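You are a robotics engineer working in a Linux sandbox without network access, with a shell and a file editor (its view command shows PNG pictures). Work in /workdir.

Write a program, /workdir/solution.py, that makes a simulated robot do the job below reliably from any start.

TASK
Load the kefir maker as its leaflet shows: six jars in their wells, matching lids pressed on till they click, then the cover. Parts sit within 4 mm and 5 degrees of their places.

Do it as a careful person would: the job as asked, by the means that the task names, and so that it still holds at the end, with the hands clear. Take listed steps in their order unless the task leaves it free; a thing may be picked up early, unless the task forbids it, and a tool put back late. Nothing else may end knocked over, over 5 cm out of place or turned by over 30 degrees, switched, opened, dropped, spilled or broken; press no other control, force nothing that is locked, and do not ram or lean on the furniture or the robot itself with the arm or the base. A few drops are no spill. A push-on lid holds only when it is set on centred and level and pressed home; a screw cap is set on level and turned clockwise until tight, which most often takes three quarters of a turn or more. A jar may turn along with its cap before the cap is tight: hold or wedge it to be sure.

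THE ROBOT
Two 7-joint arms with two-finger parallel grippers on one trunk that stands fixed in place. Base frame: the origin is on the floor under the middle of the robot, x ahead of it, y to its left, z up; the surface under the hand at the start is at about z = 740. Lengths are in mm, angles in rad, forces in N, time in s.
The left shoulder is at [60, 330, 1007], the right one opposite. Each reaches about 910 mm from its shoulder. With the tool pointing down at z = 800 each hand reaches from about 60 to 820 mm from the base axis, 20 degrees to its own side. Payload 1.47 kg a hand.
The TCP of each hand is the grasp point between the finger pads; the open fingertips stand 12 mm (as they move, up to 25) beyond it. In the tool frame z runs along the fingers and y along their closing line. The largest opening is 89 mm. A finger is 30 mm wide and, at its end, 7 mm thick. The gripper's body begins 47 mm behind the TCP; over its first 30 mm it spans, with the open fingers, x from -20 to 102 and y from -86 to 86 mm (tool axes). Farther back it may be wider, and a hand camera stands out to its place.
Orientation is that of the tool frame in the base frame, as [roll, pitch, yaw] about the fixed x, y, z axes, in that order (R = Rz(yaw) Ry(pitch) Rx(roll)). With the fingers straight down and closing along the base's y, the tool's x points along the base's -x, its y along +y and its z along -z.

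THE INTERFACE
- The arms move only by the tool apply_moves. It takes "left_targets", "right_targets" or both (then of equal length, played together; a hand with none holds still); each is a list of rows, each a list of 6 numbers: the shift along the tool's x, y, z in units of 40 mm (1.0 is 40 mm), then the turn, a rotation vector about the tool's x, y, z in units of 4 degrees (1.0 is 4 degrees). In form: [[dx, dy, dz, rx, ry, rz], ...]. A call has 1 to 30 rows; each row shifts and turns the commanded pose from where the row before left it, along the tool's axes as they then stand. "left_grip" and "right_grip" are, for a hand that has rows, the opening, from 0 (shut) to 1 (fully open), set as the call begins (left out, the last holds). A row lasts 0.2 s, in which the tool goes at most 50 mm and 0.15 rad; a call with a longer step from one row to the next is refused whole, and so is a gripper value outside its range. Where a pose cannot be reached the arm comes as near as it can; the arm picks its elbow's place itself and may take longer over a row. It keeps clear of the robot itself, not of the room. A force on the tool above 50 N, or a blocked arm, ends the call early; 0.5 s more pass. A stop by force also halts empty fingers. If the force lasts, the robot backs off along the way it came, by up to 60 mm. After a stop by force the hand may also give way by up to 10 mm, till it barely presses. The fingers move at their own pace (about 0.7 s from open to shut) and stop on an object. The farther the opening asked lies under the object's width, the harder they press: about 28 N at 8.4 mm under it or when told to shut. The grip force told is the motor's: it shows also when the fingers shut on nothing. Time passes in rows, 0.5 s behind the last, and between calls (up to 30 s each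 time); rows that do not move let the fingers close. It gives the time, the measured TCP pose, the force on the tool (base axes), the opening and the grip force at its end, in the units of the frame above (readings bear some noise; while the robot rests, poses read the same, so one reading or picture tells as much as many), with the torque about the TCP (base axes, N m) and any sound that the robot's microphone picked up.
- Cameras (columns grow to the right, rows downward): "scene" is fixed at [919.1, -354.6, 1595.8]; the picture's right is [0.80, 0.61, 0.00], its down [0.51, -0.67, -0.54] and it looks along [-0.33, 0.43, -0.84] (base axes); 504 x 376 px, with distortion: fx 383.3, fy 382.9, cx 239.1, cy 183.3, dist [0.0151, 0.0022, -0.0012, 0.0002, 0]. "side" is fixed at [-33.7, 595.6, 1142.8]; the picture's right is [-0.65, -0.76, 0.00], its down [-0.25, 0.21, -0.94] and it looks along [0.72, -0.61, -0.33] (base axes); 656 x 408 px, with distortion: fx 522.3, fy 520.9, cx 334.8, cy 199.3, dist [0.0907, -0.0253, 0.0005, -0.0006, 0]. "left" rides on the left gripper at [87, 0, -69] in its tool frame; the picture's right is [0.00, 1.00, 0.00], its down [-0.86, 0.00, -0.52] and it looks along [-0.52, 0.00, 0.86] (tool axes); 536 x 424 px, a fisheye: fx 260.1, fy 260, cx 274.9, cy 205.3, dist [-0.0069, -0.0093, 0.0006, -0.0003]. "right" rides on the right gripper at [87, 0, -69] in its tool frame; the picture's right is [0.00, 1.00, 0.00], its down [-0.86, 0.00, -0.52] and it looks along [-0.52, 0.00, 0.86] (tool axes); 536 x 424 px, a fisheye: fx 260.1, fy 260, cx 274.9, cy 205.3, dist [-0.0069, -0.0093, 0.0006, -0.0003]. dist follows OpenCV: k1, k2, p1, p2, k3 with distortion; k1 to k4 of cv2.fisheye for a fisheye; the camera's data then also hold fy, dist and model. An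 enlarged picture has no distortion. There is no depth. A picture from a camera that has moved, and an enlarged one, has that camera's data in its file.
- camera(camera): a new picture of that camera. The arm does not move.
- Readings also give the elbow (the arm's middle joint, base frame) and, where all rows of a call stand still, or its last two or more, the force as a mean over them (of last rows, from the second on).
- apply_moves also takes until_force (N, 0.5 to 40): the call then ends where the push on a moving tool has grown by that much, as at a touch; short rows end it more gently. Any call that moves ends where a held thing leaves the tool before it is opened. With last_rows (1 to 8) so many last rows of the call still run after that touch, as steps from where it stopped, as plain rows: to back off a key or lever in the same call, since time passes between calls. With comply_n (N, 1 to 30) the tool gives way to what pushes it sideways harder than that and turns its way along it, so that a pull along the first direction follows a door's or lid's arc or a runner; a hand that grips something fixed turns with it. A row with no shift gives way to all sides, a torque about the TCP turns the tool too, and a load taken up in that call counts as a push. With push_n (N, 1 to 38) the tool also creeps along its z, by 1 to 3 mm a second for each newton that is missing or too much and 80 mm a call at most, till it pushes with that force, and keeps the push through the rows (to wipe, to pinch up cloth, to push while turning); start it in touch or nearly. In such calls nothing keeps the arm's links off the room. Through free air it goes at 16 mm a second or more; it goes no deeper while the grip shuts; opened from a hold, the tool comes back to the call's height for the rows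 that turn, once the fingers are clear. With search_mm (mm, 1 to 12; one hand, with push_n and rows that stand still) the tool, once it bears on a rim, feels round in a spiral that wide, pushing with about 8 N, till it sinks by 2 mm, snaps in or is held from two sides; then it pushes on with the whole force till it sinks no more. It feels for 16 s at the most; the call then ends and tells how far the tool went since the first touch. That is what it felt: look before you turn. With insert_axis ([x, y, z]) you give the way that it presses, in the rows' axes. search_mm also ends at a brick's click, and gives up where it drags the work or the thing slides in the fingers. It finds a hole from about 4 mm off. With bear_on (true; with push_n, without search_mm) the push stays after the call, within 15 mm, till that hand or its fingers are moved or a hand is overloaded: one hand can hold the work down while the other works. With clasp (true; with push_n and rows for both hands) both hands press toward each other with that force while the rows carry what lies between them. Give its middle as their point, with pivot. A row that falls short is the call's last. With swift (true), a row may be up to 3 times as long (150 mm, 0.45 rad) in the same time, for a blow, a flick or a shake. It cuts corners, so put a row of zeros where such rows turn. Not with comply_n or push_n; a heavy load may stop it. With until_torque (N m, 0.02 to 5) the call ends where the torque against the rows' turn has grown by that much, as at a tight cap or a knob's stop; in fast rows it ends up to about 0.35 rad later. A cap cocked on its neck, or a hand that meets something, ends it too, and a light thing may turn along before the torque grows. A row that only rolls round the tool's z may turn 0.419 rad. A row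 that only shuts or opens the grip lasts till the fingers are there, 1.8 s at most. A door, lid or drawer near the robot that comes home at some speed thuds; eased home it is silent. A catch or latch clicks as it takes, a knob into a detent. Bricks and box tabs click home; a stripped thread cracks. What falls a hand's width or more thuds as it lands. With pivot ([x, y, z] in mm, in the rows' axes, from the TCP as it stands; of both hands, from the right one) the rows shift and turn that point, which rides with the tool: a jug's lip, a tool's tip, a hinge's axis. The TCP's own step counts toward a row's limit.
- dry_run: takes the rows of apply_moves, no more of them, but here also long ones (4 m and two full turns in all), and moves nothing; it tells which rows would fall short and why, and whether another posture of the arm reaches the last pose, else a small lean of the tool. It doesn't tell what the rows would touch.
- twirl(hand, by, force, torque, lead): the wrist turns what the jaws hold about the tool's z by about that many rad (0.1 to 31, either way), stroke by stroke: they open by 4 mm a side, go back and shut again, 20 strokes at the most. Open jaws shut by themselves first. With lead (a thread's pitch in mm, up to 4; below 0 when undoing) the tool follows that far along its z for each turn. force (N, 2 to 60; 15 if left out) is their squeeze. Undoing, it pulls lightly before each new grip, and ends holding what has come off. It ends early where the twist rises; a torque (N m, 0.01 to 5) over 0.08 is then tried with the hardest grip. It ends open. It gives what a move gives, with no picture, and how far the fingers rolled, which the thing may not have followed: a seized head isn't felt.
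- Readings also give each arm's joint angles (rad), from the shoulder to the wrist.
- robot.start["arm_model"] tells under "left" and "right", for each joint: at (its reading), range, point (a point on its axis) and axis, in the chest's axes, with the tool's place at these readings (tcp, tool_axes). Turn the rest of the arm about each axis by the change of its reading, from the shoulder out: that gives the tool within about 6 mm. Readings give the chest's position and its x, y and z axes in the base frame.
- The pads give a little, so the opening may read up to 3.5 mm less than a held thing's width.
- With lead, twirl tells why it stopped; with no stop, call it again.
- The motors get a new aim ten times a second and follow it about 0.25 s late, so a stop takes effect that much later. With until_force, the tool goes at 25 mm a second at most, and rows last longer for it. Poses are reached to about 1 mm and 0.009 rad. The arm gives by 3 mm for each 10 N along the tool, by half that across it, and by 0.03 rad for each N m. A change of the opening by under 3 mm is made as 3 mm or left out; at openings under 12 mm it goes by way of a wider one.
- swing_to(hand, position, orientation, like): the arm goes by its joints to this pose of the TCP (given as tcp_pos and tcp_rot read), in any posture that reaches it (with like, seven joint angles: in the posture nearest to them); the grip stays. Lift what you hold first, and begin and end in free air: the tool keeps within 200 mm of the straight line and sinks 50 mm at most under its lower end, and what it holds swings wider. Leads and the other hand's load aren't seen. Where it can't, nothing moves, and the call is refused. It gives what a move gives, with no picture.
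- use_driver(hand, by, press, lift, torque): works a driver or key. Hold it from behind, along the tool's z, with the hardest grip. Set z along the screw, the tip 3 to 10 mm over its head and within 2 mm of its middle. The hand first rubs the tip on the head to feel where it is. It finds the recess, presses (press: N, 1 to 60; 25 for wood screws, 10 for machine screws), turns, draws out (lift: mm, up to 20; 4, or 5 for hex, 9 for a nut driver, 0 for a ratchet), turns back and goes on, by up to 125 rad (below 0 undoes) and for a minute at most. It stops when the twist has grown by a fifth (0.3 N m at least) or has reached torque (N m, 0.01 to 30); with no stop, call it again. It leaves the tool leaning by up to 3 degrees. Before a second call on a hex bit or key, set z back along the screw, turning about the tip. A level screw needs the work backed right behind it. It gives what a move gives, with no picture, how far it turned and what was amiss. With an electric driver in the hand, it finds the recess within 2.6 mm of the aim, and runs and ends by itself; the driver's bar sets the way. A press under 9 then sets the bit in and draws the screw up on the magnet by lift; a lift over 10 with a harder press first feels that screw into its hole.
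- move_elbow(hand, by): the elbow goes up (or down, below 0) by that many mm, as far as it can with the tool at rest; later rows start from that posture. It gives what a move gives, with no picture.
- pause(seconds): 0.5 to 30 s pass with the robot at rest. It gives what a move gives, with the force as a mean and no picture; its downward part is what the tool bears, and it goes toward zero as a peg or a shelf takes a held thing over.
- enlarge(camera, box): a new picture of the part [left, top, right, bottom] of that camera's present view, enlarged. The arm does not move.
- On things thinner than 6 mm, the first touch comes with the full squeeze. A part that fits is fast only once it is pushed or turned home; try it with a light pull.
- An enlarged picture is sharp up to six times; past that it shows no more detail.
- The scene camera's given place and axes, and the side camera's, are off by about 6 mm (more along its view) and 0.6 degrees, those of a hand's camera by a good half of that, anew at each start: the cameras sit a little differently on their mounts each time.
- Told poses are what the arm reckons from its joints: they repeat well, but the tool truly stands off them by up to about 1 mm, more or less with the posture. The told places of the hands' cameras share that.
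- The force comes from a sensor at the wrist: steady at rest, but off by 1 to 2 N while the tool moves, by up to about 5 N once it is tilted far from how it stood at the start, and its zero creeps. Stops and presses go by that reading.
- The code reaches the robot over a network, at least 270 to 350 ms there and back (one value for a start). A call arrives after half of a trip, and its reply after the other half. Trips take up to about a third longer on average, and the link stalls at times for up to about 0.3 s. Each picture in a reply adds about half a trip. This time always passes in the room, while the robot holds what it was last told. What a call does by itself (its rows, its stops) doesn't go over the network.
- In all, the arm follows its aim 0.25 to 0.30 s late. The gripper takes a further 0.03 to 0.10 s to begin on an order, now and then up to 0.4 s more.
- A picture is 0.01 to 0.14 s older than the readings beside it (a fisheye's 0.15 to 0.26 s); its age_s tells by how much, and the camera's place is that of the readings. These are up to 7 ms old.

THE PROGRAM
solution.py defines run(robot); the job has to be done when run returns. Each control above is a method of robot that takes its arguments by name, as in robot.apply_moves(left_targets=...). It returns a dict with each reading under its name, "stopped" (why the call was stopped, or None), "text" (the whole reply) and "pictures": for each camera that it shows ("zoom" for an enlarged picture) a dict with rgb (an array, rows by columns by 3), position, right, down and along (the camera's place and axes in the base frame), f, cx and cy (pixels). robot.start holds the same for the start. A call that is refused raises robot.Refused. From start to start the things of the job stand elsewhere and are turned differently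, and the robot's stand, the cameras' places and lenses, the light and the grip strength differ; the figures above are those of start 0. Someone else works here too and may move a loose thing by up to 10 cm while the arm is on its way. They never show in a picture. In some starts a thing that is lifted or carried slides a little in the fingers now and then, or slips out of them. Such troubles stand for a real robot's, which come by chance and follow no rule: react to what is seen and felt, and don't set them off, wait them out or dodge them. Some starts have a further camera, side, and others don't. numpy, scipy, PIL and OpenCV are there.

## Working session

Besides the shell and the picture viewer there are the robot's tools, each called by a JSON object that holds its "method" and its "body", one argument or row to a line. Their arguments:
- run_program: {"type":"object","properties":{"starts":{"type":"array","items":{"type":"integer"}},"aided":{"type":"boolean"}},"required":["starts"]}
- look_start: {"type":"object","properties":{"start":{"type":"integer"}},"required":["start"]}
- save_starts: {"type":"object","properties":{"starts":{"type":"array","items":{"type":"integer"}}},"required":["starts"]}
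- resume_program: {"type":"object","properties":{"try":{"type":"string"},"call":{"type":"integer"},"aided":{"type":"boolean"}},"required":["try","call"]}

Start 0 reads:
time: 0.0
left_tcp_pos: [428.1, 175.9, 1008.8]
left_tcp_rot: [-3.142, 0.0, -3.141]
left_contact_force: [0.0, 0.0, 0.0]
left_moment: [0.0, 0.0, 0.0]
left_opening: 88.8
left_grasp_force: 0.0
left_joint angles: [0.679, -0.269, -0.255, 2.189, -0.072, 1.215, -2.683]
left_elbow: [45.9, 357.8, 1302.9]
right_tcp_pos: [430.8, -168.8, 1045.6]
right_tcp_rot: [3.14, 0.0, 3.14]
right_contact_force: [0.0, 0.0, 0.0]
right_moment: [0.0, 0.0, 0.0]
right_opening: 88.8
right_grasp_force: 0.0
right_joint angles: [1.482, -0.443, -0.885, 2.066, -0.344, 1.379, -2.424]
right_elbow: [91.9, -429.2, 1285.9]
chest position: [-0.0, -0.1, 1006.8]
chest axes: [[1.0, 0.0004, 0.0], [-0.0004, 1.0, 0.0], [0.0, 0.0, 1.0]]
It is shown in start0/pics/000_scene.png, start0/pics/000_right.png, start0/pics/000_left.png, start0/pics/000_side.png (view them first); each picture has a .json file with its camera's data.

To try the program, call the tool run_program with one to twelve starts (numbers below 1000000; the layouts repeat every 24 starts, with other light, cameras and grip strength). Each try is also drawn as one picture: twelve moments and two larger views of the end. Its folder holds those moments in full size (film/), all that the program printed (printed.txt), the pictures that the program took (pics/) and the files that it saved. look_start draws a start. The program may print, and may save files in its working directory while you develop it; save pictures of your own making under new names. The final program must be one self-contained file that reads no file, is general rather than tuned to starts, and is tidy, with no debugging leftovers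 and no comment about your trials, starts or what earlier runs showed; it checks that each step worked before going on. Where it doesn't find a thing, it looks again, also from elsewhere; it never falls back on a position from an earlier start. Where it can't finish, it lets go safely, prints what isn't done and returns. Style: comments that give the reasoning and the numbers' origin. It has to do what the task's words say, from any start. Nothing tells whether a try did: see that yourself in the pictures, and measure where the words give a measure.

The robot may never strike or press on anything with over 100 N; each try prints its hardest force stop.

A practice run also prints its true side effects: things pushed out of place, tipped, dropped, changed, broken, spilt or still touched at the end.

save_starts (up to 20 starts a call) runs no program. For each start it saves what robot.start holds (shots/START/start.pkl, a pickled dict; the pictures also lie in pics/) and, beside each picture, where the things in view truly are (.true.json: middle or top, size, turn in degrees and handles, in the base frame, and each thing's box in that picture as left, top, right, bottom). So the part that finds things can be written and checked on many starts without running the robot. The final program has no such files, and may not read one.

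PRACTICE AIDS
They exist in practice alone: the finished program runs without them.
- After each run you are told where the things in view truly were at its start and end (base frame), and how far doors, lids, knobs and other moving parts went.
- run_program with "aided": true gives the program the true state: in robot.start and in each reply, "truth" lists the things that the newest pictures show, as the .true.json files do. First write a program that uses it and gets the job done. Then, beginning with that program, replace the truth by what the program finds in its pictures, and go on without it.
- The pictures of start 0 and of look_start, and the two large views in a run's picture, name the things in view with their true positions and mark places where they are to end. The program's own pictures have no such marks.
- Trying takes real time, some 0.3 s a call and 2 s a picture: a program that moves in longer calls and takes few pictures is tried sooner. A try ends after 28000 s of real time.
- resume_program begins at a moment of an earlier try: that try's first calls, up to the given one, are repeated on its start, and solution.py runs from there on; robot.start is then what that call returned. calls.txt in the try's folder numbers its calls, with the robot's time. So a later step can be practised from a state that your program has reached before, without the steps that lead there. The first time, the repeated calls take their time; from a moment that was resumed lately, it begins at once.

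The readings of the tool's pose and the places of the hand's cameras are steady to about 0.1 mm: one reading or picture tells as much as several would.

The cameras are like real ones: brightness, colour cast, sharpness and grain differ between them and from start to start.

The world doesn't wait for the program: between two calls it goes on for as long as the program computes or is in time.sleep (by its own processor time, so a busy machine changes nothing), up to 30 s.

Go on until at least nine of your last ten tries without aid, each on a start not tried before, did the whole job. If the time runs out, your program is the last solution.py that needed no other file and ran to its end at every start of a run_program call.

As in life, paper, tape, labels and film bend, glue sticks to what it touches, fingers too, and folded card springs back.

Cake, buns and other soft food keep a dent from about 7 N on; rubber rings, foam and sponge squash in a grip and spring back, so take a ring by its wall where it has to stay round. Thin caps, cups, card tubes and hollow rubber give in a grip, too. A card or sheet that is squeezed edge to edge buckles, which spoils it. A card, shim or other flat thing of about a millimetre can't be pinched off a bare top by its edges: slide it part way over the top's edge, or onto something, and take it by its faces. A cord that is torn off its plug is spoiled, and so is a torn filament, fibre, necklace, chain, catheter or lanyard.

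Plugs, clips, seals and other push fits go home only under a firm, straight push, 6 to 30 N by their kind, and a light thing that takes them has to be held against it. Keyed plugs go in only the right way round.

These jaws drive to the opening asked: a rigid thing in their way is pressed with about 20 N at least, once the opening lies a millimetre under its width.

```bash
cd /workdir; ls -laR . | head -50; cat start0/pics/*.json; nproc; free -g; python3 -c "import cv2, numpy, scipy, sys; print(cv2.__version__, numpy.__version__, scipy.__version__, sys.version)"; pip list 2>/dev/null
```

```text
.:
total 16
drwxr-xr-x  4 agent agent 4096 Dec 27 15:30 .
drwxr-xr-x 22 root  root  4096 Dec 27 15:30 ..
drwxr-xr-x  2 agent agent 4096 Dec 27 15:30 pics
drwxr-xr-x  3 agent agent 4096 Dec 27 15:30 start0

./pics:
total 8
drwxr-xr-x 2 agent agent 4096 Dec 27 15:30 .
drwxr-xr-x 4 agent agent 4096 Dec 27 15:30 ..

./start0:
total 12
drwxr-xr-x 3 agent agent 4096 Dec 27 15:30 .
drwxr-xr-x 4 agent agent 4096 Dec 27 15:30 ..
drwxr-xr-x 2 agent agent 4096 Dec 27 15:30 pics

./start0/pics:
total 1348
drwxr-xr-x 2 agent agent   4096 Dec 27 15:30 .
drwxr-xr-x 3 agent agent   4096 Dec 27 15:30 ..
-rw-r--r-- 1 agent agent    269 Jan  1  1970 000_left.json
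-rw-r--r-- 1 agent agent 294431 Jan  1  1970 000_left.png
-rw-r--r-- 1 agent agent    270 Jan  1  1970 000_right.json
-rw-r--r-- 1 agent agent 336368 Jan  1  1970 000_right.png
-rw-r--r-- 1 agent agent    273 Jan  1  1970 000_scene.json
-rw-r--r-- 1 agent agent 298332 Jan  1  1970 000_scene.png
-rw-r--r-- 1 agent agent    275 Jan  1  1970 000_side.json
-rw-r--r-- 1 agent agent 420668 Jan  1  1970 000_side.png
{"position": [342.1, 173.9, 1078.6], "right": [-0.0014, 1.0, -0.0], "down": [0.8552, 0.0012, 0.5183], "along": [0.5183, 0.0007, -0.8552], "f": 260.1, "cx": 274.9, "cy": 205.3, "fy": 260.0, "dist": [-0.0069, -0.0093, 0.0006, -0.0003], "model": "fisheye", "age_s": 0.175}{"position": [344.9, -167.5, 1115.3], "right": [0.0009, 1.0, 0.0007], "down": [0.855, -0.0012, 0.5187], "along": [0.5187, 0.0001, -0.855], "f": 260.1, "cx": 274.9, "cy": 205.3, "fy": 260.0, "dist": [-0.0069, -0.0093, 0.0006, -0.0003], "model": "fisheye", "age_s": 0.161}{"position": [919.1, -354.6, 1595.8], "right": [0.7956, 0.6058, 0.0], "down": [0.5094, -0.669, -0.5413], "along": [-0.3279, 0.4306, -0.8409], "f": 383.3, "cx": 239.1, "cy": 183.3, "fy": 382.9, "dist": [0.0151, 0.0022, -0.0012, 0.0002, 0], "model": "radial", "age_s": 0.119}{"position": [-33.7, 595.6, 1142.8], "right": [-0.647, -0.7624, 0.0], "down": [-0.2526, 0.2144, -0.9435], "along": [0.7194, -0.6105, -0.3313], "f": 522.3, "cx": 334.8, "cy": 199.3, "fy": 520.9, "dist": [0.0907, -0.0253, 0.0005, -0.0006, 0], "model": "radial", "age_s": 0.058}2
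               total        used        free      shared  buff/cache   available
Mem:               3           0           3           0           0           3
Swap:              0           0           0
4.12.0 2.3.5 1.16.1 3.13.15 (main, Aug  5 2026, 12:25:43) [GCC 15.3.0]
```

View /workdir/start0/pics/000_scene.png

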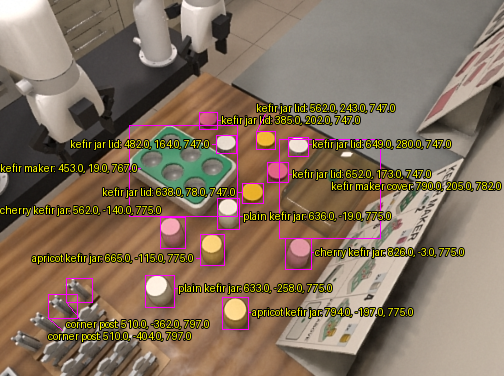

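View /workdir/start0/pics/000_right.png

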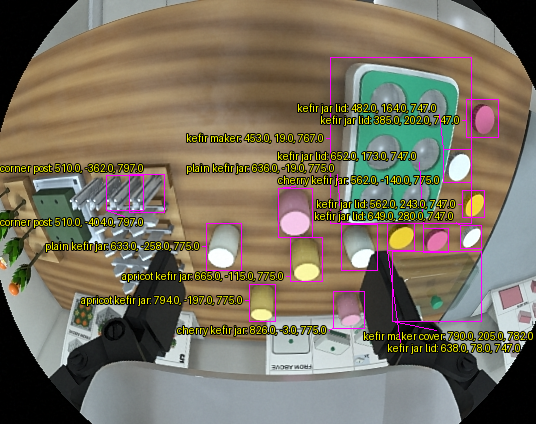

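View /workdir/start0/pics/000_left.png

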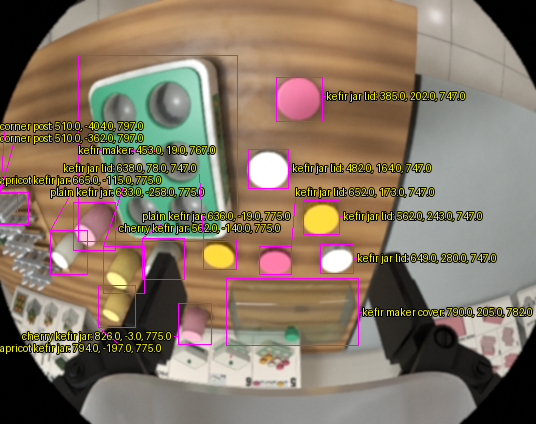

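View /workdir/start0/pics/000_side.png

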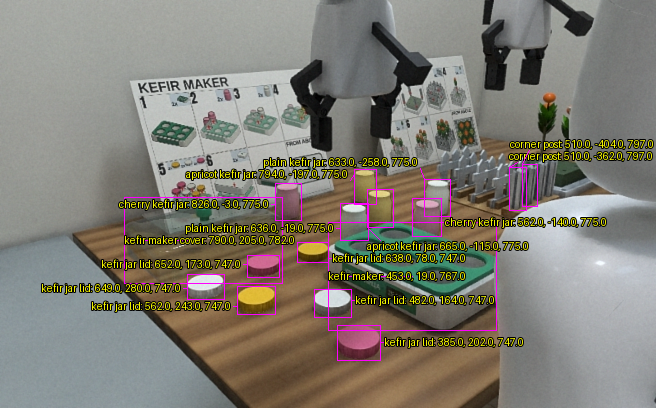

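{"method": "save_starts", "body": {
  "starts": [0,1,2,3,4,5,6,7,8,9,10,11]
}}

```text
shots/0: start.pkl, pics/000_scene.true.json, pics/000_right.true.json, pics/000_left.true.json, pics/000_side.true.json
shots/1: start.pkl, pics/000_scene.true.json, pics/000_right.true.json, pics/000_left.true.json, pics/000_side.true.json
shots/2: start.pkl, pics/000_scene.true.json, pics/000_right.true.json, pics/000_left.true.json, pics/000_side.true.json
shots/3: start.pkl, pics/000_scene.true.json, pics/000_right.true.json, pics/000_left.true.json, pics/000_side.true.json
shots/4: start.pkl, pics/000_scene.true.json, pics/000_right.true.json, pics/000_left.true.json, pics/000_side.true.json
shots/5: start.pkl, pics/000_scene.true.json, pics/000_right.true.json, pics/000_left.true.json, pics/000_side.true.json
shots/6: start.pkl, pics/000_scene.true.json, pics/000_right.true.json, pics/000_left.true.json, pics/000_side.true.json
shots/7: start.pkl, pics/000_scene.true.json, pics/000_right.true.json, pics/000_left.true.json, pics/000_side.true.json
shots/8: start.pkl, pics/000_scene.true.json, pics/000_right.true.json, pics/000_left.true.json, pics/000_side.true.json
shots/9: start.pkl, pics/000_scene.true.json, pics/000_right.true.json, pics/000_left.true.json, pics/000_side.true.json
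shots/10: start.pkl, pics/000_scene.true.json, pics/000_right.true.json, pics/000_left.true.json, pics/000_side.true.json
shots/11: start.pkl, pics/000_scene.true.json, pics/000_right.true.json, pics/000_left.true.json, pics/000_side.true.json
```

```bash
cd /workdir; ls -la shots/0 shots/0/pics; cat shots/0/pics/000_scene.true.json; python3 -c "
import pickle, numpy as np
d=pickle.load(open('shots/0/start.pkl','rb'))
for k,v in d.items():
    if k=='pictures':
        for c,p in v.items():
            print(c,{kk:(vv if kk!='rgb' else vv.shape) for kk,vv in p.items()})
    else: print(k,':',v)
"
```

```text
shots/0:
total 2692
drwxr-xr-x  3 agent agent    4096 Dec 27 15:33 .
drwxr-xr-x 14 agent agent    4096 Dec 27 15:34 ..
drwxr-xr-x  2 agent agent    4096 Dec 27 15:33 pics
-rw-r--r--  1 agent agent 2740482 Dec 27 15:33 start.pkl

shots/0/pics:
total 1320
drwxr-xr-x 2 agent agent   4096 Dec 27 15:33 .
drwxr-xr-x 3 agent agent   4096 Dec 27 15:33 ..
-rw-r--r-- 1 agent agent    269 Jan  1  1970 000_left.json
-rw-r--r-- 1 agent agent 277055 Jan  1  1970 000_left.png
-rw-r--r-- 1 agent agent   2790 Jan  1  1970 000_left.true.json
-rw-r--r-- 1 agent agent    270 Jan  1  1970 000_right.json
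-rw-r--r-- 1 agent agent 324520 Jan  1  1970 000_right.png
-rw-r--r-- 1 agent agent   2799 Jan  1  1970 000_right.true.json
-rw-r--r-- 1 agent agent    273 Jan  1  1970 000_scene.json
-rw-r--r-- 1 agent agent 282750 Jan  1  1970 000_scene.png
-rw-r--r-- 1 agent agent   2797 Jan  1  1970 000_scene.true.json
-rw-r--r-- 1 agent agent    275 Jan  1  1970 000_side.json
-rw-r--r-- 1 agent agent 417581 Jan  1  1970 000_side.png
-rw-r--r-- 1 agent agent   2801 Jan  1  1970 000_side.true.json
{"time_s": 0.0, "things": [{"name": "kefir maker", "centre": [453.0, 19.0, 767.0], "size": [244.0, 172.0, 55.0], "yaw": -178.0, "tilt": 0, "foot_top_z": [740.0, 795.0], "box": [129, 125, 237, 216]}, {"name": "kefir maker cover", "centre": [790.0, 205.0, 782.0], "size": [237.0, 165.0, 84.0], "yaw": -90.0, "tilt": 0, "foot_top_z": [740.0, 824.0], "box": [279, 139, 380, 238]}, {"name": "cherry kefir jar", "centre": [826.0, -3.0, 775.0], "size": [52.0, 52.0, 71.0], "yaw": -71.0, "tilt": 0, "foot_top_z": [740.0, 811.0], "box": [285, 238, 311, 269]}, {"name": "cherry kefir jar", "centre": [562.0, -140.0, 775.0], "size": [52.0, 52.0, 71.0], "yaw": 139.0, "tilt": 0, "foot_top_z": [740.0, 811.0], "box": [160, 217, 185, 248]}, {"name": "plain kefir jar", "centre": [636.0, -19.0, 775.0], "size": [52.0, 52.0, 71.0], "yaw": -172.0, "tilt": 0, "foot_top_z": [740.0, 811.0], "box": [217, 198, 239, 229]}, {"name": "plain kefir jar", "centre": [633.0, -258.0, 775.0], "size": [52.0, 52.0, 71.0], "yaw": 27.0, "tilt": 0, "foot_top_z": [740.0, 811.0], "box": [145, 275, 174, 307]}, {"name": "apricot kefir jar", "centre": [794.0, -197.0, 775.0], "size": [52.0, 52.0, 71.0], "yaw": 32.0, "tilt": 0, "foot_top_z": [740.0, 811.0], "box": [222, 297, 248, 329]}, {"name": "apricot kefir jar", "centre": [665.0, -115.0, 775.0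], "size": [52.0, 52.0, 71.0], "yaw": -81.0, "tilt": 0, "foot_top_z": [740.0, 811.0], "box": [200, 234, 224, 265]}, {"name": "kefir jar lid", "centre": [385.0, 202.0, 747.0], "size": [54.0, 54.0, 15.0], "yaw": -66.0, "tilt": 0, "foot_top_z": [740.0, 755.0], "box": [199, 112, 217, 129]}, {"name": "kefir jar lid", "centre": [652.0, 173.0, 747.0], "size": [54.0, 54.0, 15.0], "yaw": 99.0, "tilt": 0, "foot_top_z": [740.0, 755.0], "box": [267, 162, 288, 182]}, {"name": "kefir jar lid", "centre": [482.0, 164.0, 747.0], "size": [54.0, 54.0, 15.0], "yaw": -180.0, "tilt": 0, "foot_top_z": [740.0, 755.0], "box": [216, 135, 236, 153]}, {"name": "kefir jar lid", "centre": [649.0, 280.0, 747.0], "size": [54.0, 54.0, 15.0], "yaw": -3.0, "tilt": 0, "foot_top_z": [740.0, 755.0], "box": [288, 137, 308, 156]}, {"name": "kefir jar lid", "centre": [562.0, 243.0, 747.0], "size": [54.0, 54.0, 15.0], "yaw": 92.0, "tilt": 0, "foot_top_z": [740.0, 755.0], "box": [256, 131, 275, 149]}, {"name": "kefir jar lid", "centre": [638.0, 78.0, 747.0], "size": [54.0, 54.0, 15.0], "yaw": 18.0, "tilt": 0, "foot_top_z": [740.0, 755.0], "box": [242, 183, 263, 203]}, {"name": "corner post", "centre": [510.0, -362.0, 797.0], "size": [18.0, 18.0, 103.0], "yaw": -90.0, "tilt": 0, "foot_top_z": [746.0, 849.0], "box": [66, 278, 92, 302]}, {"name": "corner post", "centre": [510.0, -404.0, 797.0], "size": [18.0, 18.0, 103.0], "yaw": -90.0, "tilt": 0, "foot_top_z": [746.0, 849.0], "box": [48, 294, 77, 318]}]}stopped : None
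text : time: 0.0
left_tcp_pos: [428.1, 175.9, 1008.8]
left_tcp_rot: [-3.142, 0.0, -3.141]
left_contact_force: [0.0, 0.0, 0.0]
left_moment: [0.0, 0.0, 0.0]
left_opening: 88.8
left_grasp_force: 0.0
left_joint angles: [0.679, -0.269, -0.255, 2.189, -0.072, 1.215, -2.683]
left_elbow: [45.9, 357.8, 1302.9]
right_tcp_pos: [430.8, -168.8, 1045.6]
right_tcp_rot: [3.14, 0.0, 3.14]
right_contact_force: [0.0, 0.0, 0.0]
right_moment: [0.0, 0.0, 0.0]
right_opening: 88.8
right_grasp_force: 0.0
right_joint angles: [1.482, -0.443, -0.885, 2.066, -0.344, 1.379, -2.424]
right_elbow: [91.9, -429.2, 1285.9]
chest position: [-0.0, -0.1, 1006.8]
chest axes: [[1.0, 0.0004, 0.0], [-0.0004, 1.0, 0.0], [0.0, 0.0, 1.0]]
time : 0.0
left_tcp_pos : [428.1, 175.9, 1008.8]
left_tcp_rot : [-3.142, 0.0, -3.141]
left_contact_force : [0.0, 0.0, 0.0]
left_moment : [0.0, 0.0, 0.0]
left_opening : 88.8
left_grasp_force : 0.0
left_joint angles : [0.679, -0.269, -0.255, 2.189, -0.072, 1.215, -2.683]
left_elbow : [45.9, 357.8, 1302.9]
right_tcp_pos : [430.8, -168.8, 1045.6]
right_tcp_rot : [3.14, 0.0, 3.14]
right_contact_force : [0.0, 0.0, 0.0]
right_moment : [0.0, 0.0, 0.0]
right_opening : 88.8
right_grasp_force : 0.0
right_joint angles : [1.482, -0.443, -0.885, 2.066, -0.344, 1.379, -2.424]
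right_elbow : [91.9, -429.2, 1285.9]
chest position : [-0.0, -0.1, 1006.8]
chest axes : [[1.0, 0.0004, 0.0], [-0.0004, 1.0, 0.0], [0.0, 0.0, 1.0]]
scene {'position': array([ 919.1, -354.6, 1595.8]), 'right': array([0.7956, 0.6058, 0.    ]), 'down': array([ 0.5094, -0.669 , -0.5413]), 'along': array([-0.3279,  0.4306, -0.8409]), 'f': 383.3, 'cx': 239.1, 'cy': 183.3, 'fy': 382.9, 'dist': array([ 0.0151,  0.0022, -0.0012,  0.0002,  0.    ]), 'model': 'radial', 'age_s': 0.119, 'rgb': (376, 504, 3)}
right {'position': array([ 344.9, -167.5, 1115.3]), 'right': array([9.e-04, 1.e+00, 7.e-04]), 'down': array([ 0.855 , -0.0012,  0.5187]), 'along': array([ 5.187e-01,  1.000e-04, -8.550e-01]), 'f': 260.1, 'cx': 274.9, 'cy': 205.3, 'fy': 260.0, 'dist': array([-0.0069, -0.0093,  0.0006, -0.0003]), 'model': 'fisheye', 'age_s': 0.161, 'rgb': (424, 536, 3)}
left {'position': array([ 342.1,  173.9, 1078.6]), 'right': array([-0.0014,  1.    , -0.    ]), 'down': array([0.8552, 0.0012, 0.5183]), 'along': array([ 5.183e-01,  7.000e-04, -8.552e-01]), 'f': 260.1, 'cx': 274.9, 'cy': 205.3, 'fy': 260.0, 'dist': array([-0.0069, -0.0093,  0.0006, -0.0003]), 'model': 'fisheye', 'age_s': 0.175, 'rgb': (424, 536, 3)}
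side {'position': array([ -33.7,  595.6, 1142.8]), 'right': array([-0.647 , -0.7624,  0.    ]), 'down': array([-0.2526,  0.2144, -0.9435]), 'along': array([ 0.7194, -0.6105, -0.3313]), 'f': 522.3, 'cx': 334.8, 'cy': 199.3, 'fy': 520.9, 'dist': array([ 0.0907, -0.0253,  0.0005, -0.0006,  0.    ]), 'model': 'radial', 'age_s': 0.058, 'rgb': (408, 656, 3)}
arm_model : {'left': {'at': [0.67876, -0.26896, -0.25395, 2.18952, -0.07156, 1.21457, -2.68292], 'range': [[-3.05433, 3.05433], [-2.02458, 2.05949], [-3.05433, 3.05433], [-0.05236, 3.15905], [-3.05433, 3.05433], [-1.65806, 3.10669], [-3.05433, 3.05433]], 'point': [[60.0, 330.0, 0.0], [60.0, 330.0, 0.0], [-0.6, 378.9, 282.5], [45.8, 358.4, 296.0], [360.2, 209.3, 248.6], [360.2, 209.3, 248.6], [428.3, 175.7, 151.6]], 'axis': [[0.0, 0.0, -1.0], [0.6279, 0.7783, 0.0], [0.2068, -0.1668, -0.9641], [0.4192, 0.9054, -0.0667], [-0.8401, 0.4147, 0.3496], [0.4428, 0.8966, 0.0002], [0.0007, -0.0006, 1.0]], 'slides': [False, False, False, False, False, False, False], 'tcp': [428.2, 175.8, 1.8], 'tool_axes': [[-1.0, 0.0, 0.0007], [0.0, 1.0, 0.0006], [-0.0007, 0.0006, -1.0]]}, 'right': {'at': [1.48144, -0.44296, -0.88506, 2.06577, -0.34366, 1.37898, -2.42461], 'range': [[-3.05433, 3.05433], [-2.02458, 2.05949], [-3.05433, 3.05433], [-0.05236, 3.15905], [-3.05433, 3.05433], [-1.65806, 3.10669], [-3.05433, 3.05433]], 'point': [[60.0, -330.0, 0.0], [60.0, -330.0, 0.0], [48.8, -455.1, 264.7], [91.9, -428.8, 279.0], [373.5, -219.1, 285.4], [373.5, -219.1, 285.4], [430.9, -169.2, 188.4]], 'axis': [[0.0, 0.0, 1.0], [-0.996, 0.0892, 0.0], [-0.0382, -0.4269, 0.9035], [-0.5683, 0.753, 0.3317], [0.7414, 0.6435, -0.1903], [-0.6553, 0.7554, 0.001], [-0.0004, 0.001, -1.0]], 'slides': [False, False, False, False, False, False, False], 'tcp': [430.8, -169.0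, 38.6], 'tool_axes': [[-1.0, 0.0023, 0.0004], [0.0023, 1.0, 0.001], [-0.0004, 0.001, -1.0]]}}
```

{"method": "save_starts", "body": {
  "starts": [12,13,14,15,16,17,18,19,20,21,22,23]
}}

```text
shots/12: start.pkl, pics/000_scene.true.json, pics/000_right.true.json, pics/000_left.true.json, pics/000_side.true.json
shots/13: start.pkl, pics/000_scene.true.json, pics/000_right.true.json, pics/000_left.true.json, pics/000_side.true.json
shots/14: start.pkl, pics/000_scene.true.json, pics/000_right.true.json, pics/000_left.true.json, pics/000_side.true.json
shots/15: start.pkl, pics/000_scene.true.json, pics/000_right.true.json, pics/000_left.true.json, pics/000_side.true.json
shots/16: start.pkl, pics/000_scene.true.json, pics/000_right.true.json, pics/000_left.true.json, pics/000_side.true.json
shots/17: start.pkl, pics/000_scene.true.json, pics/000_right.true.json, pics/000_left.true.json, pics/000_side.true.json
shots/18: start.pkl, pics/000_scene.true.json, pics/000_right.true.json, pics/000_left.true.json, pics/000_side.true.json
shots/19: start.pkl, pics/000_scene.true.json, pics/000_right.true.json, pics/000_left.true.json, pics/000_side.true.json
shots/20: start.pkl, pics/000_scene.true.json, pics/000_right.true.json, pics/000_left.true.json, pics/000_side.true.json
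shots/21: start.pkl, pics/000_scene.true.json, pics/000_right.true.json, pics/000_left.true.json, pics/000_side.true.json
shots/22: start.pkl, pics/000_scene.true.json, pics/000_right.true.json, pics/000_left.true.json, pics/000_side.true.json
shots/23: start.pkl, pics/000_scene.true.json, pics/000_right.true.json, pics/000_left.true.json, pics/000_side.true.json
```

```bash
cd /workdir; mkdir -p v; cat > mont.py <<'E'
import sys, cv2, numpy as np
def mont(ims, cols, out, labels=None):
    h=max(i.shape[0] for i in ims); w=max(i.shape[1] for i in ims)
    rows=(len(ims)+cols-1)//cols
    M=np.zeros((rows*h,cols*w,3),np.uint8)
    for k,i in enumerate(ims):
        i=i.copy()
        if labels: cv2.putText(i,str(labels[k]),(5,20),0,0.7,(0,255,255),2)
        M[(k//cols)*h:(k//cols)*h+i.shape[0],(k%cols)*w:(k%cols)*w+i.shape[1]]=i
    cv2.imwrite(out,M)
E
python3 -c "
from mont import *
mont([cv2.imread(f'shots/{s}/pics/000_scene.png') for s in range(12)],3,'v/a.png',list(range(12)))
"
```

```text
(no output)
```

View /workdir/v/a.png

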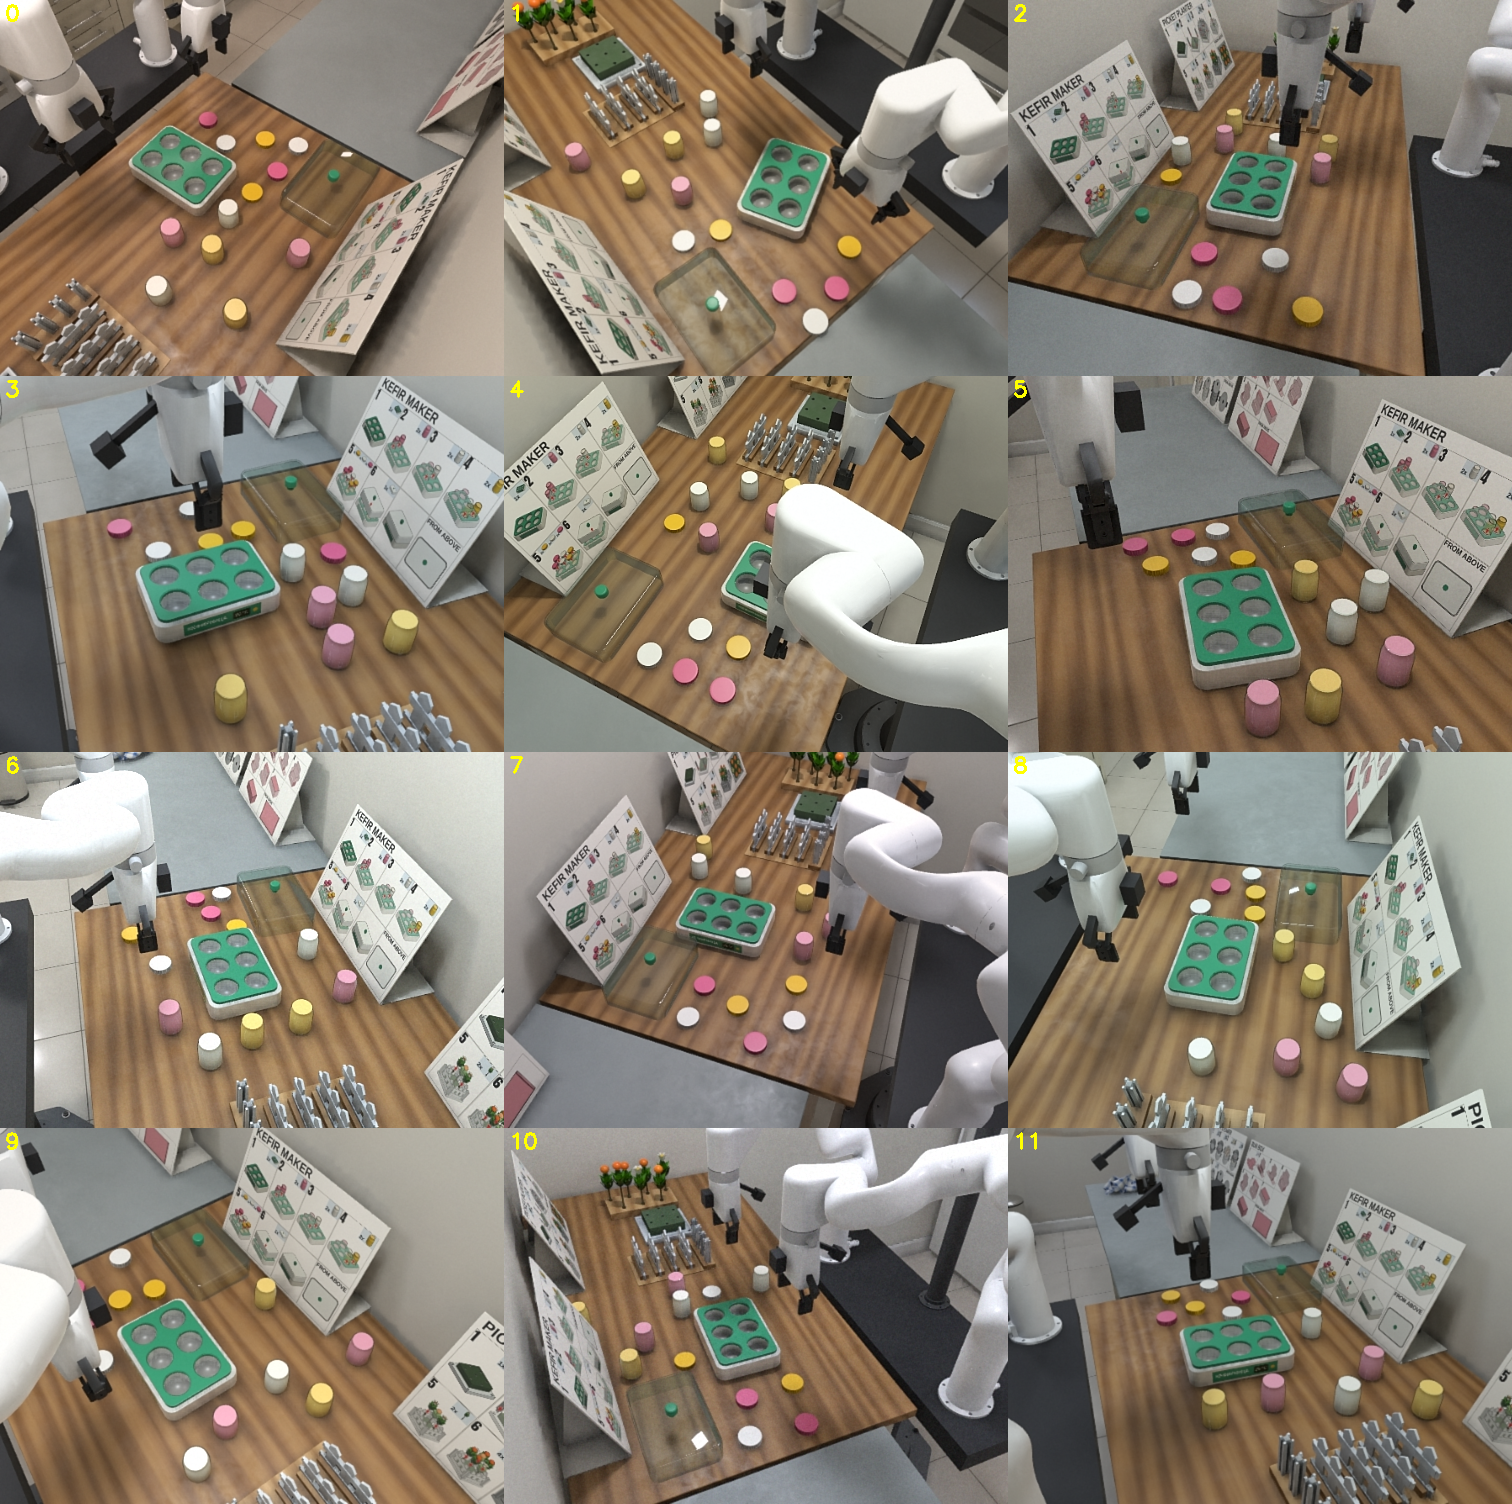

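```bash
cd /workdir; cat > tr.py <<'E'
import json,glob,pickle
def truth(s):
    T={}
    for f in sorted(glob.glob(f'shots/{s}/pics/*.true.json')):
        for t in json.load(open(f))['things']:
            T[(t['name'],tuple(t['centre']))]=t
    return list(T.values())
def start(s): return pickle.load(open(f'shots/{s}/start.pkl','rb'))
E
python3 -c "
from tr import *
for s in range(24):
    T=truth(s); d=start(s)
    print('==',s, 'L',d['left_tcp_pos'],d['left_tcp_rot'],'R',d['right_tcp_pos'],d['right_tcp_rot'],d['chest position'], list(d['pictures']), d['pictures']['scene']['position'])
    o=''
    for t in T:
        n=t['name']
        if 'kefir' not in n: continue
        c=t['centre']
        if 'maker' in n: print('  ',n,c,t['size'],t['yaw'],t['foot_top_z'])
        else: o+=' %s(%d,%d)'%(n[:2] if 'lid' not in n else 'L',c[0],c[1])
    print('  ',o, set(tuple(t['size']) for t in T if 'jar' in t['name']))
"
```

```text
== 0 L [428.1, 175.9, 1008.8] [-3.142, 0.0, -3.141] R [430.8, -168.8, 1045.6] [3.14, 0.0, 3.14] [-0.0, -0.1, 1006.8] ['scene', 'right', 'left', 'side'] [ 919.1 -354.6 1595.8]
   kefir maker [453.0, 19.0, 767.0] [244.0, 172.0, 55.0] -178.0 [740.0, 795.0]
   kefir maker cover [790.0, 205.0, 782.0] [237.0, 165.0, 84.0] -90.0 [740.0, 824.0]
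    ch(826,-3) ch(562,-140) pl(636,-19) pl(633,-258) ap(794,-197) ap(665,-115) L(385,202) L(652,173) L(482,164) L(649,280) L(562,243) L(638,78) {(54.0, 54.0, 15.0), (52.0, 52.0, 71.0)}
== 1 L [480.1, 263.6, 995.9] [-3.142, 0.0, -3.14] R [444.0, -130.5, 1039.1] [-3.142, -0.002, 3.142] [0.0, 0.1, 1007.1] ['scene', 'right', 'left', 'side'] [ 902.9  447.9 1683.5]
   kefir maker [457.0, 58.0, 767.0] [244.0, 172.0, 55.0] -152.0 [740.0, 795.0]
   kefir maker cover [785.0, 201.0, 782.0] [237.0, 165.0, 84.0] -91.0 [740.0, 824.0]
    ch(672,-86) ch(826,-342) pl(448,-280) pl(501,-189) ap(755,-178) ap(608,-219) L(636,259) L(540,327) L(741,19) L(627,350) L(445,275) L(655,51) {(54.0, 54.0, 15.0), (52.0, 52.0, 71.0)}
== 2 L [450.7, 104.1, 1040.6] [3.142, 0.0, -3.141] R [381.5, -261.5, 1070.0] [-3.142, 0.0, -3.14] [-0.1, 0.1, 1007.1] ['scene', 'right', 'left', 'side'] [ 372.7  689.9 1366.9]
   kefir maker [554.0, -46.0, 767.0] [244.0, 172.0, 55.0] -89.0 [740.0, 795.0]
   kefir maker cover [740.0, 155.0, 782.0] [237.0, 165.0, 84.0] -90.0 [740.0, 824.0]
    ch(410,-165) ch(689,-237) pl(538,-232) pl(783,-145) ap(692,-338) ap(402,-261) L(606,166) L(526,261) L(461,143) L(602,268) L(779,-62) L(381,247) {(54.0, 54.0, 15.0), (52.0, 52.0, 71.0)}
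== 3 L [448.9, 112.1, 1057.7] [3.141, 0.0, 3.142] R [404.9, -223.5, 1104.6] [3.142, -0.002, -3.14] [-0.1, 0.0, 1007.0] ['scene', 'right', 'left', 'side'] [ 269.5 -726.8 1461.5]
   kefir maker [464.0, -48.0, 767.0] [244.0, 172.0, 55.0] 1.0 [740.0, 795.0]
   kefir maker cover [738.0, 161.0, 782.0] [237.0, 165.0, 84.0] -88.0 [740.0, 824.0]
    ch(624,-270) ch(641,-180) pl(722,-152) pl(644,-51) ap(741,-281) ap(419,-300) L(753,-28) L(346,219) L(407,108) L(515,228) L(520,96) L(602,112) {(54.0, 54.0, 15.0), (52.0, 52.0, 71.0)}
== 4 L [416.3, 201.2, 1043.2] [3.14, -0.002, 3.14] R [439.3, -148.5, 1059.2] [3.141, 0.003, 3.141] [-0.1, -0.1, 1007.0] ['scene', 'right', 'left', 'side'] [ 357.2  481.9 1650.4]
   kefir maker [496.0, -2.0, 767.0] [244.0, 172.0, 55.0] 179.0 [740.0, 795.0]
   kefir maker cover [841.0, 208.0, 782.0] [237.0, 165.0, 84.0] -91.0 [740.0, 824.0]
    ch(593,-182) ch(717,-52) pl(702,-254) pl(805,-159) ap(591,-283) ap(846,-336) L(511,266) L(601,265) L(620,168) L(689,268) L(523,167) L(831,-67) {(54.0, 54.0, 15.0), (52.0, 52.0, 71.0)}
== 5 L [382.6, 83.7, 1070.7] [-3.141, 0.0, -3.141] R [370.7, -276.0, 1093.5] [-3.14, 0.0, -3.14] [-0.1, -0.2, 1007.1] ['scene', 'right', 'left', 'side'] [ 348.6 -747.7 1340.3]
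   kefir maker [564.0, -134.0, 767.0] [244.0, 172.0, 55.0] -99.0 [740.0, 795.0]
   kefir maker cover [787.0, 127.0, 782.0] [237.0, 165.0, 84.0] -88.0 [740.0, 824.0]
    ch(536,-327) ch(762,-319) pl(731,-209) pl(829,-155) ap(625,-339) ap(724,-82) L(450,197) L(559,197) L(580,105) L(639,194) L(476,107) L(652,62) {(54.0, 54.0, 15.0), (52.0, 52.0, 71.0)}
== 6 L [414.8, 205.9, 1065.9] [-3.14, 0.002, -3.14] R [441.8, -137.9, 1053.5] [-3.14, 0.0, 3.14] [0.0, 0.1, 1007.0] ['scene', 'right', 'left', 'side'] [ 407.5 -866.4 1662.3]
   kefir maker [642.0, -8.0, 767.0] [244.0, 172.0, 55.0] -89.0 [740.0, 795.0]
   kefir maker cover [831.0, 228.0, 782.0] [237.0, 165.0, 84.0] -91.0 [740.0, 824.0]
    ch(470,-116) ch(875,-139) pl(531,-229) pl(847,19) ap(630,-203) ap(744,-196) L(651,240) L(624,316) L(481,79) L(702,318) L(428,211) L(702,162) {(54.0, 54.0, 15.0), (52.0, 52.0, 71.0)}
== 7 L [350.9, 174.0, 1104.9] [-3.141, 0.0, -3.141] R [349.5, -176.2, 1104.2] [-3.14, -0.002, 3.142] [0.1, -0.2, 1007.0] ['scene', 'right', 'left', 'side'] [ 298.3  857.1 1815.4]
   kefir maker [681.0, -76.0, 767.0] [244.0, 172.0, 55.0] -179.0 [740.0, 795.0]
   kefir maker cover [796.0, 153.0, 782.0] [237.0, 165.0, 84.0] -90.0 [740.0, 824.0]
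    ch(399,-147) ch(453,-49) pl(688,-237) pl(836,-255) ap(499,-229) ap(858,-343) L(658,141) L(484,254) L(415,167) L(659,243) L(558,169) L(439,61) {(54.0, 54.0, 15.0), (52.0, 52.0, 71.0)}
== 8 L [434.5, 235.9, 1022.4] [-3.141, 0.0, 3.141] R [421.9, -190.0, 1021.2] [3.142, 0.0, -3.142] [-0.0, -0.1, 1006.9] ['scene', 'right', 'left', 'side'] [ 696.1 -647.6 1540.5]
   kefir maker [535.0, -24.0, 767.0] [244.0, 172.0, 55.0] -92.0 [740.0, 795.0]
   kefir maker cover [740.0, 205.0, 782.0] [237.0, 165.0, 84.0] -90.0 [740.0, 824.0]
    ch(840,-276) ch(718,-243) pl(557,-265) pl(796,-151) ap(760,-55) ap(688,38) L(343,265) L(497,254) L(460,163) L(575,315) L(596,239) L(605,158) {(54.0, 54.0, 15.0), (52.0, 52.0, 71.0)}
== 9 L [409.3, 217.2, 1063.6] [3.14, 0.0, 3.141] R [365.1, -141.7, 1090.3] [-3.14, 0.0, -3.142] [0.1, 0.0, 1007.1] ['scene', 'right', 'left', 'side'] [ 366.3 -522.9 1659.6]
   kefir maker [540.0, -21.0, 767.0] [244.0, 172.0, 55.0] -90.0 [740.0, 795.0]
   kefir maker cover [740.0, 205.0, 782.0] [237.0, 165.0, 84.0] -90.0 [740.0, 824.0]
    ch(543,-211) ch(875,-237) pl(453,-250) pl(686,-189) ap(796,0) ap(726,-280) L(427,190) L(432,292) L(400,68) L(570,319) L(510,196) L(593,178) {(54.0, 54.0, 15.0), (52.0, 52.0, 71.0)}
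== 10 L [442.8, 134.3, 1034.8] [3.141, -0.002, -3.141] R [472.2, -207.5, 1001.5] [3.141, 0.0, -3.142] [0.0, -0.1, 1007.1] ['scene', 'right', 'left', 'side'] [ 859.6  897.3 1745.7]
   kefir maker [506.0, -55.0, 767.0] [244.0, 172.0, 55.0] -92.0 [740.0, 795.0]
   kefir maker cover [740.0, 155.0, 782.0] [237.0, 165.0, 84.0] -90.0 [740.0, 824.0]
    ch(733,-134) ch(591,-313) pl(347,-248) pl(603,-226) ap(789,-52) ap(878,-282) L(553,140) L(455,260) L(497,-272) L(589,244) L(430,137) L(654,-35) {(54.0, 54.0, 15.0), (52.0, 52.0, 71.0)}
== 11 L [379.0, 266.6, 1080.2] [3.142, 0.0, 3.141] R [375.5, -111.9, 1088.0] [-3.141, 0.0, 3.141] [-0.2, -0.0, 1007.0] ['scene', 'right', 'left', 'side'] [ 224.4 -739.3 1392.3]
   kefir maker [502.0, 35.0, 767.0] [244.0, 172.0, 55.0] -6.0 [740.0, 795.0]
   kefir maker cover [738.0, 278.0, 782.0] [237.0, 165.0, 84.0] -89.0 [740.0, 824.0]
    ch(759,-140) ch(516,-144) pl(652,-208) pl(713,48) ap(390,-143) ap(794,-278) L(610,278) L(385,250) L(557,206) L(545,377) L(422,355) L(471,271) {(54.0, 54.0, 15.0), (52.0, 52.0, 71.0)}
== 12 L [444.2, 132.1, 1054.0] [-3.141, 0.0, -3.138] R [398.5, -234.8, 1045.4] [-3.141, 0.002, -3.14] [0.1, 0.1, 1007.3] ['scene', 'right', 'left', 'side'] [ 450.9 -552.5 1625.6]
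   kefir maker [591.0, -59.0, 767.0] [244.0, 172.0, 55.0] -89.0 [740.0, 795.0]
   kefir maker cover [788.0, 154.0, 782.0] [237.0, 165.0, 84.0] -89.0 [740.0, 824.0]
    ch(701,-301) ch(814,-265) pl(611,-315) pl(750,-182) ap(596,-238) ap(474,-331) L(572,156) L(433,110) L(748,-71) L(655,189) L(503,243) L(652,112) {(54.0, 54.0, 15.0), (52.0, 52.0, 71.0)}
== 13 L [424.4, 185.4, 1023.8] [3.14, -0.002, -3.142] R [417.2, -199.8, 1074.3] [-3.142, 0.0, -3.14] [-0.0, 0.1, 1007.0] ['scene', 'right', 'left', 'side'] [ 346.6  711.2 1463.2]
   kefir maker [528.0, -59.0, 767.0] [244.0, 172.0, 55.0] -93.0 [740.0, 795.0]
   kefir maker cover [740.0, 155.0, 782.0] [237.0, 165.0, 84.0] -90.0 [740.0, 824.0]
    ch(777,-198) ch(857,-298) pl(387,-242) pl(722,-281) ap(545,-243) ap(649,-243) L(598,208) L(585,308) L(723,-37) L(463,176) L(370,184) L(580,128) {(54.0, 54.0, 15.0), (52.0, 52.0, 71.0)}
== 14 L [411.5, 211.8, 1075.6] [-3.141, 0.0, -3.141] R [351.6, -171.9, 1104.3] [3.142, 0.0, 3.142] [0.0, -0.1, 1007.1] ['scene', 'right', 'left', 'side'] [ 376.3  751.7 1352.8]
   kefir maker [405.0, -67.0, 767.0] [244.0, 172.0, 55.0] -3.0 [740.0, 795.0]
   kefir maker cover [740.0, 155.0, 782.0] [237.0, 165.0, 84.0] -90.0 [740.0, 824.0]
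    ch(651,-141) ch(774,-216) pl(316,-307) pl(636,-233) ap(768,-16) ap(593,-28) L(607,182) L(518,210) L(455,107) L(602,268) L(317,185) L(588,82) {(54.0, 54.0, 15.0), (52.0, 52.0, 71.0)}
== 15 L [395.4, 240.7, 1103.8] [-3.142, 0.0, -3.142] R [378.5, -101.4, 1072.3] [-3.142, 0.0, 3.141] [0.0, 0.1, 1007.0] ['scene', 'right', 'left', 'side'] [ 316.4 -690.1 1548.8]
   kefir maker [538.0, 6.0, 767.0] [244.0, 172.0, 55.0] -81.0 [740.0, 795.0]
   kefir maker cover [737.0, 290.0, 782.0] [237.0, 165.0, 84.0] 87.0 [740.0, 824.0]
    ch(742,-167) ch(353,-117) pl(430,-196) pl(698,-14) ap(630,-207) ap(748,-347) L(704,74) L(528,284) L(559,199) L(600,317) L(332,193) L(787,100) {(54.0, 54.0, 15.0), (52.0, 52.0, 71.0)}
== 16 L [438.7, 147.5, 1032.9] [3.141, 0.0, -3.142] R [406.2, -220.9, 1028.0] [-3.14, 0.002, -3.14] [0.1, -0.0, 1007.0] ['scene', 'right', 'left', 'side'] [  38.7 -604.2 1909.6]
   kefir maker [455.0, -115.0, 767.0] [244.0, 172.0, 55.0] 143.0 [740.0, 795.0]
   kefir maker cover [739.0, 150.0, 782.0] [237.0, 165.0, 84.0] -95.0 [740.0, 824.0]
    ch(757,-343) ch(782,-128) pl(617,-343) pl(771,-216) ap(681,-198) ap(476,-330) L(602,190) L(523,245) L(423,85) L(602,262) L(326,162) L(662,-76) {(54.0, 54.0, 15.0), (52.0, 52.0, 71.0)}
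== 17 L [440.3, 142.4, 1040.2] [-3.141, 0.0, -3.141] R [409.1, -215.8, 1090.0] [3.141, 0.0, -3.14] [0.0, 0.2, 1007.1] ['scene', 'right', 'left', 'side'] [ 204.7 -644.8 1415.7]
   kefir maker [440.0, -115.0, 767.0] [244.0, 172.0, 55.0] -177.0 [740.0, 795.0]
   kefir maker cover [730.0, 186.0, 782.0] [237.0, 165.0, 84.0] -89.0 [740.0, 824.0]
    ch(775,-120) ch(459,-256) pl(668,-21) pl(743,-272) ap(688,-149) ap(602,-262) L(591,235) L(483,334) L(491,37) L(582,318) L(462,182) L(575,63) {(54.0, 54.0, 15.0), (52.0, 52.0, 71.0)}
== 18 L [434.1, 161.1, 1068.5] [-3.141, 0.0, -3.141] R [386.4, -254.3, 1093.6] [3.141, 0.0, -3.14] [0.0, -0.0, 1007.0] ['scene', 'right', 'left', 'side'] [ 772.2  332.6 1634.7]
   kefir maker [550.0, -110.0, 767.0] [244.0, 172.0, 55.0] -90.0 [740.0, 795.0]
   kefir maker cover [740.0, 105.0, 782.0] [237.0, 165.0, 84.0] -90.0 [740.0, 824.0]
    ch(556,-287) ch(633,-340) pl(455,-392) pl(742,-309) ap(337,-214) ap(788,-125) L(732,-205) L(480,208) L(518,65) L(590,198) L(608,116) L(329,23) {(54.0, 54.0, 15.0), (52.0, 52.0, 71.0)}
== 19 L [421.3, 193.6, 1074.9] [3.14, 0.004, -3.135] R [434.1, -159.5, 1014.2] [-3.141, 0.0, -3.14] [0.1, -0.2, 1007.1] ['scene', 'right', 'left', 'side'] [ 745.2  642.  1552.1]
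   kefir maker [529.0, -12.0, 767.0] [244.0, 172.0, 55.0] -84.0 [740.0, 795.0]
   kefir maker cover [743.0, 182.0, 782.0] [237.0, 165.0, 84.0] -91.0 [740.0, 824.0]
    ch(584,-220) ch(379,-163) pl(763,-208) pl(715,-90) ap(425,-257) ap(770,-294) L(673,8) L(358,302) L(510,179) L(596,317) L(596,188) L(301,117) {(54.0, 54.0, 15.0), (52.0, 52.0, 71.0)}
== 20 L [376.1, 108.9, 1078.0] [-3.142, 0.0, -3.142] R [393.4, -244.3, 1080.9] [3.14, -0.002, 3.142] [-0.0, 0.0, 1007.0] ['scene', 'right', 'left', 'side'] [ 299.2  716.  1389. ]
   kefir maker [511.0, -80.0, 767.0] [244.0, 172.0, 55.0] -104.0 [740.0, 795.0]
   kefir maker cover [742.0, 157.0, 782.0] [237.0, 165.0, 84.0] -91.0 [740.0, 824.0]
    ch(449,-300) ch(689,-202) pl(769,-392) pl(773,-222) ap(646,-338) ap(782,-110) L(601,138) L(399,205) L(474,109) L(603,261) L(499,203) L(682,-24) {(54.0, 54.0, 15.0), (52.0, 52.0, 71.0)}
== 21 L [354.0, 166.7, 1102.8] [-3.141, 0.0, 3.141] R [433.3, -164.2, 1003.7] [-3.14, 0.0, 3.14] [-0.0, -0.1, 1007.0] ['scene', 'right', 'left', 'side'] [ 271.4  696.4 1392.4]
   kefir maker [534.0, -53.0, 767.0] [244.0, 172.0, 55.0] -85.0 [740.0, 795.0]
   kefir maker cover [740.0, 205.0, 782.0] [237.0, 165.0, 84.0] -90.0 [740.0, 824.0]
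    ch(691,-132) ch(782,-198) pl(393,-284) pl(786,-4) ap(641,-261) ap(748,-286) L(333,274) L(485,274) L(707,20) L(589,295) L(394,123) L(512,131) {(54.0, 54.0, 15.0), (52.0, 52.0, 71.0)}
== 22 L [446.0, 122.7, 1056.2] [3.141, 0.0, -3.141] R [374.0, -273.2, 1080.6] [3.141, 0.002, 3.142] [-0.0, -0.1, 1006.8] ['scene', 'right', 'left', 'side'] [ 335.8  799.8 1391.7]
   kefir maker [545.0, -65.0, 767.0] [244.0, 172.0, 55.0] -90.0 [740.0, 795.0]
   kefir maker cover [740.0, 155.0, 782.0] [237.0, 165.0, 84.0] -90.0 [740.0, 824.0]
    ch(543,-286) ch(394,-247) pl(309,-252) pl(692,-275) ap(811,-360) ap(751,-194) L(689,-89) L(314,165) L(520,112) L(572,254) L(423,166) L(602,155) {(54.0, 54.0, 15.0), (52.0, 52.0, 71.0)}
== 23 L [344.7, 185.4, 1103.7] [3.14, 0.0, -3.141] R [439.6, -143.3, 1060.3] [3.14, 0.002, -3.14] [-0.0, -0.0, 1007.1] ['scene', 'right', 'left', 'side'] [ 269.7  642.5 1531.4]
   kefir maker [530.0, 55.0, 767.0] [244.0, 172.0, 55.0] -97.0 [740.0, 795.0]
   kefir maker cover [740.0, 255.0, 782.0] [237.0, 165.0, 84.0] -90.0 [740.0, 824.0]
    ch(470,-240) ch(565,-213) pl(898,-221) pl(690,-151) ap(595,-128) ap(800,-172) L(515,283) L(679,63) L(695,-33) L(344,226) L(362,327) L(617,292) {(54.0, 54.0, 15.0), (52.0, 52.0, 71.0)}
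```

```bash
cd /workdir; python3 -c "
from mont import *
mont([cv2.imread(f'shots/{s}/pics/000_side.png') for s in range(12)],3,'v/a.png',list(range(12)))
"
```

```text
(no output)
```

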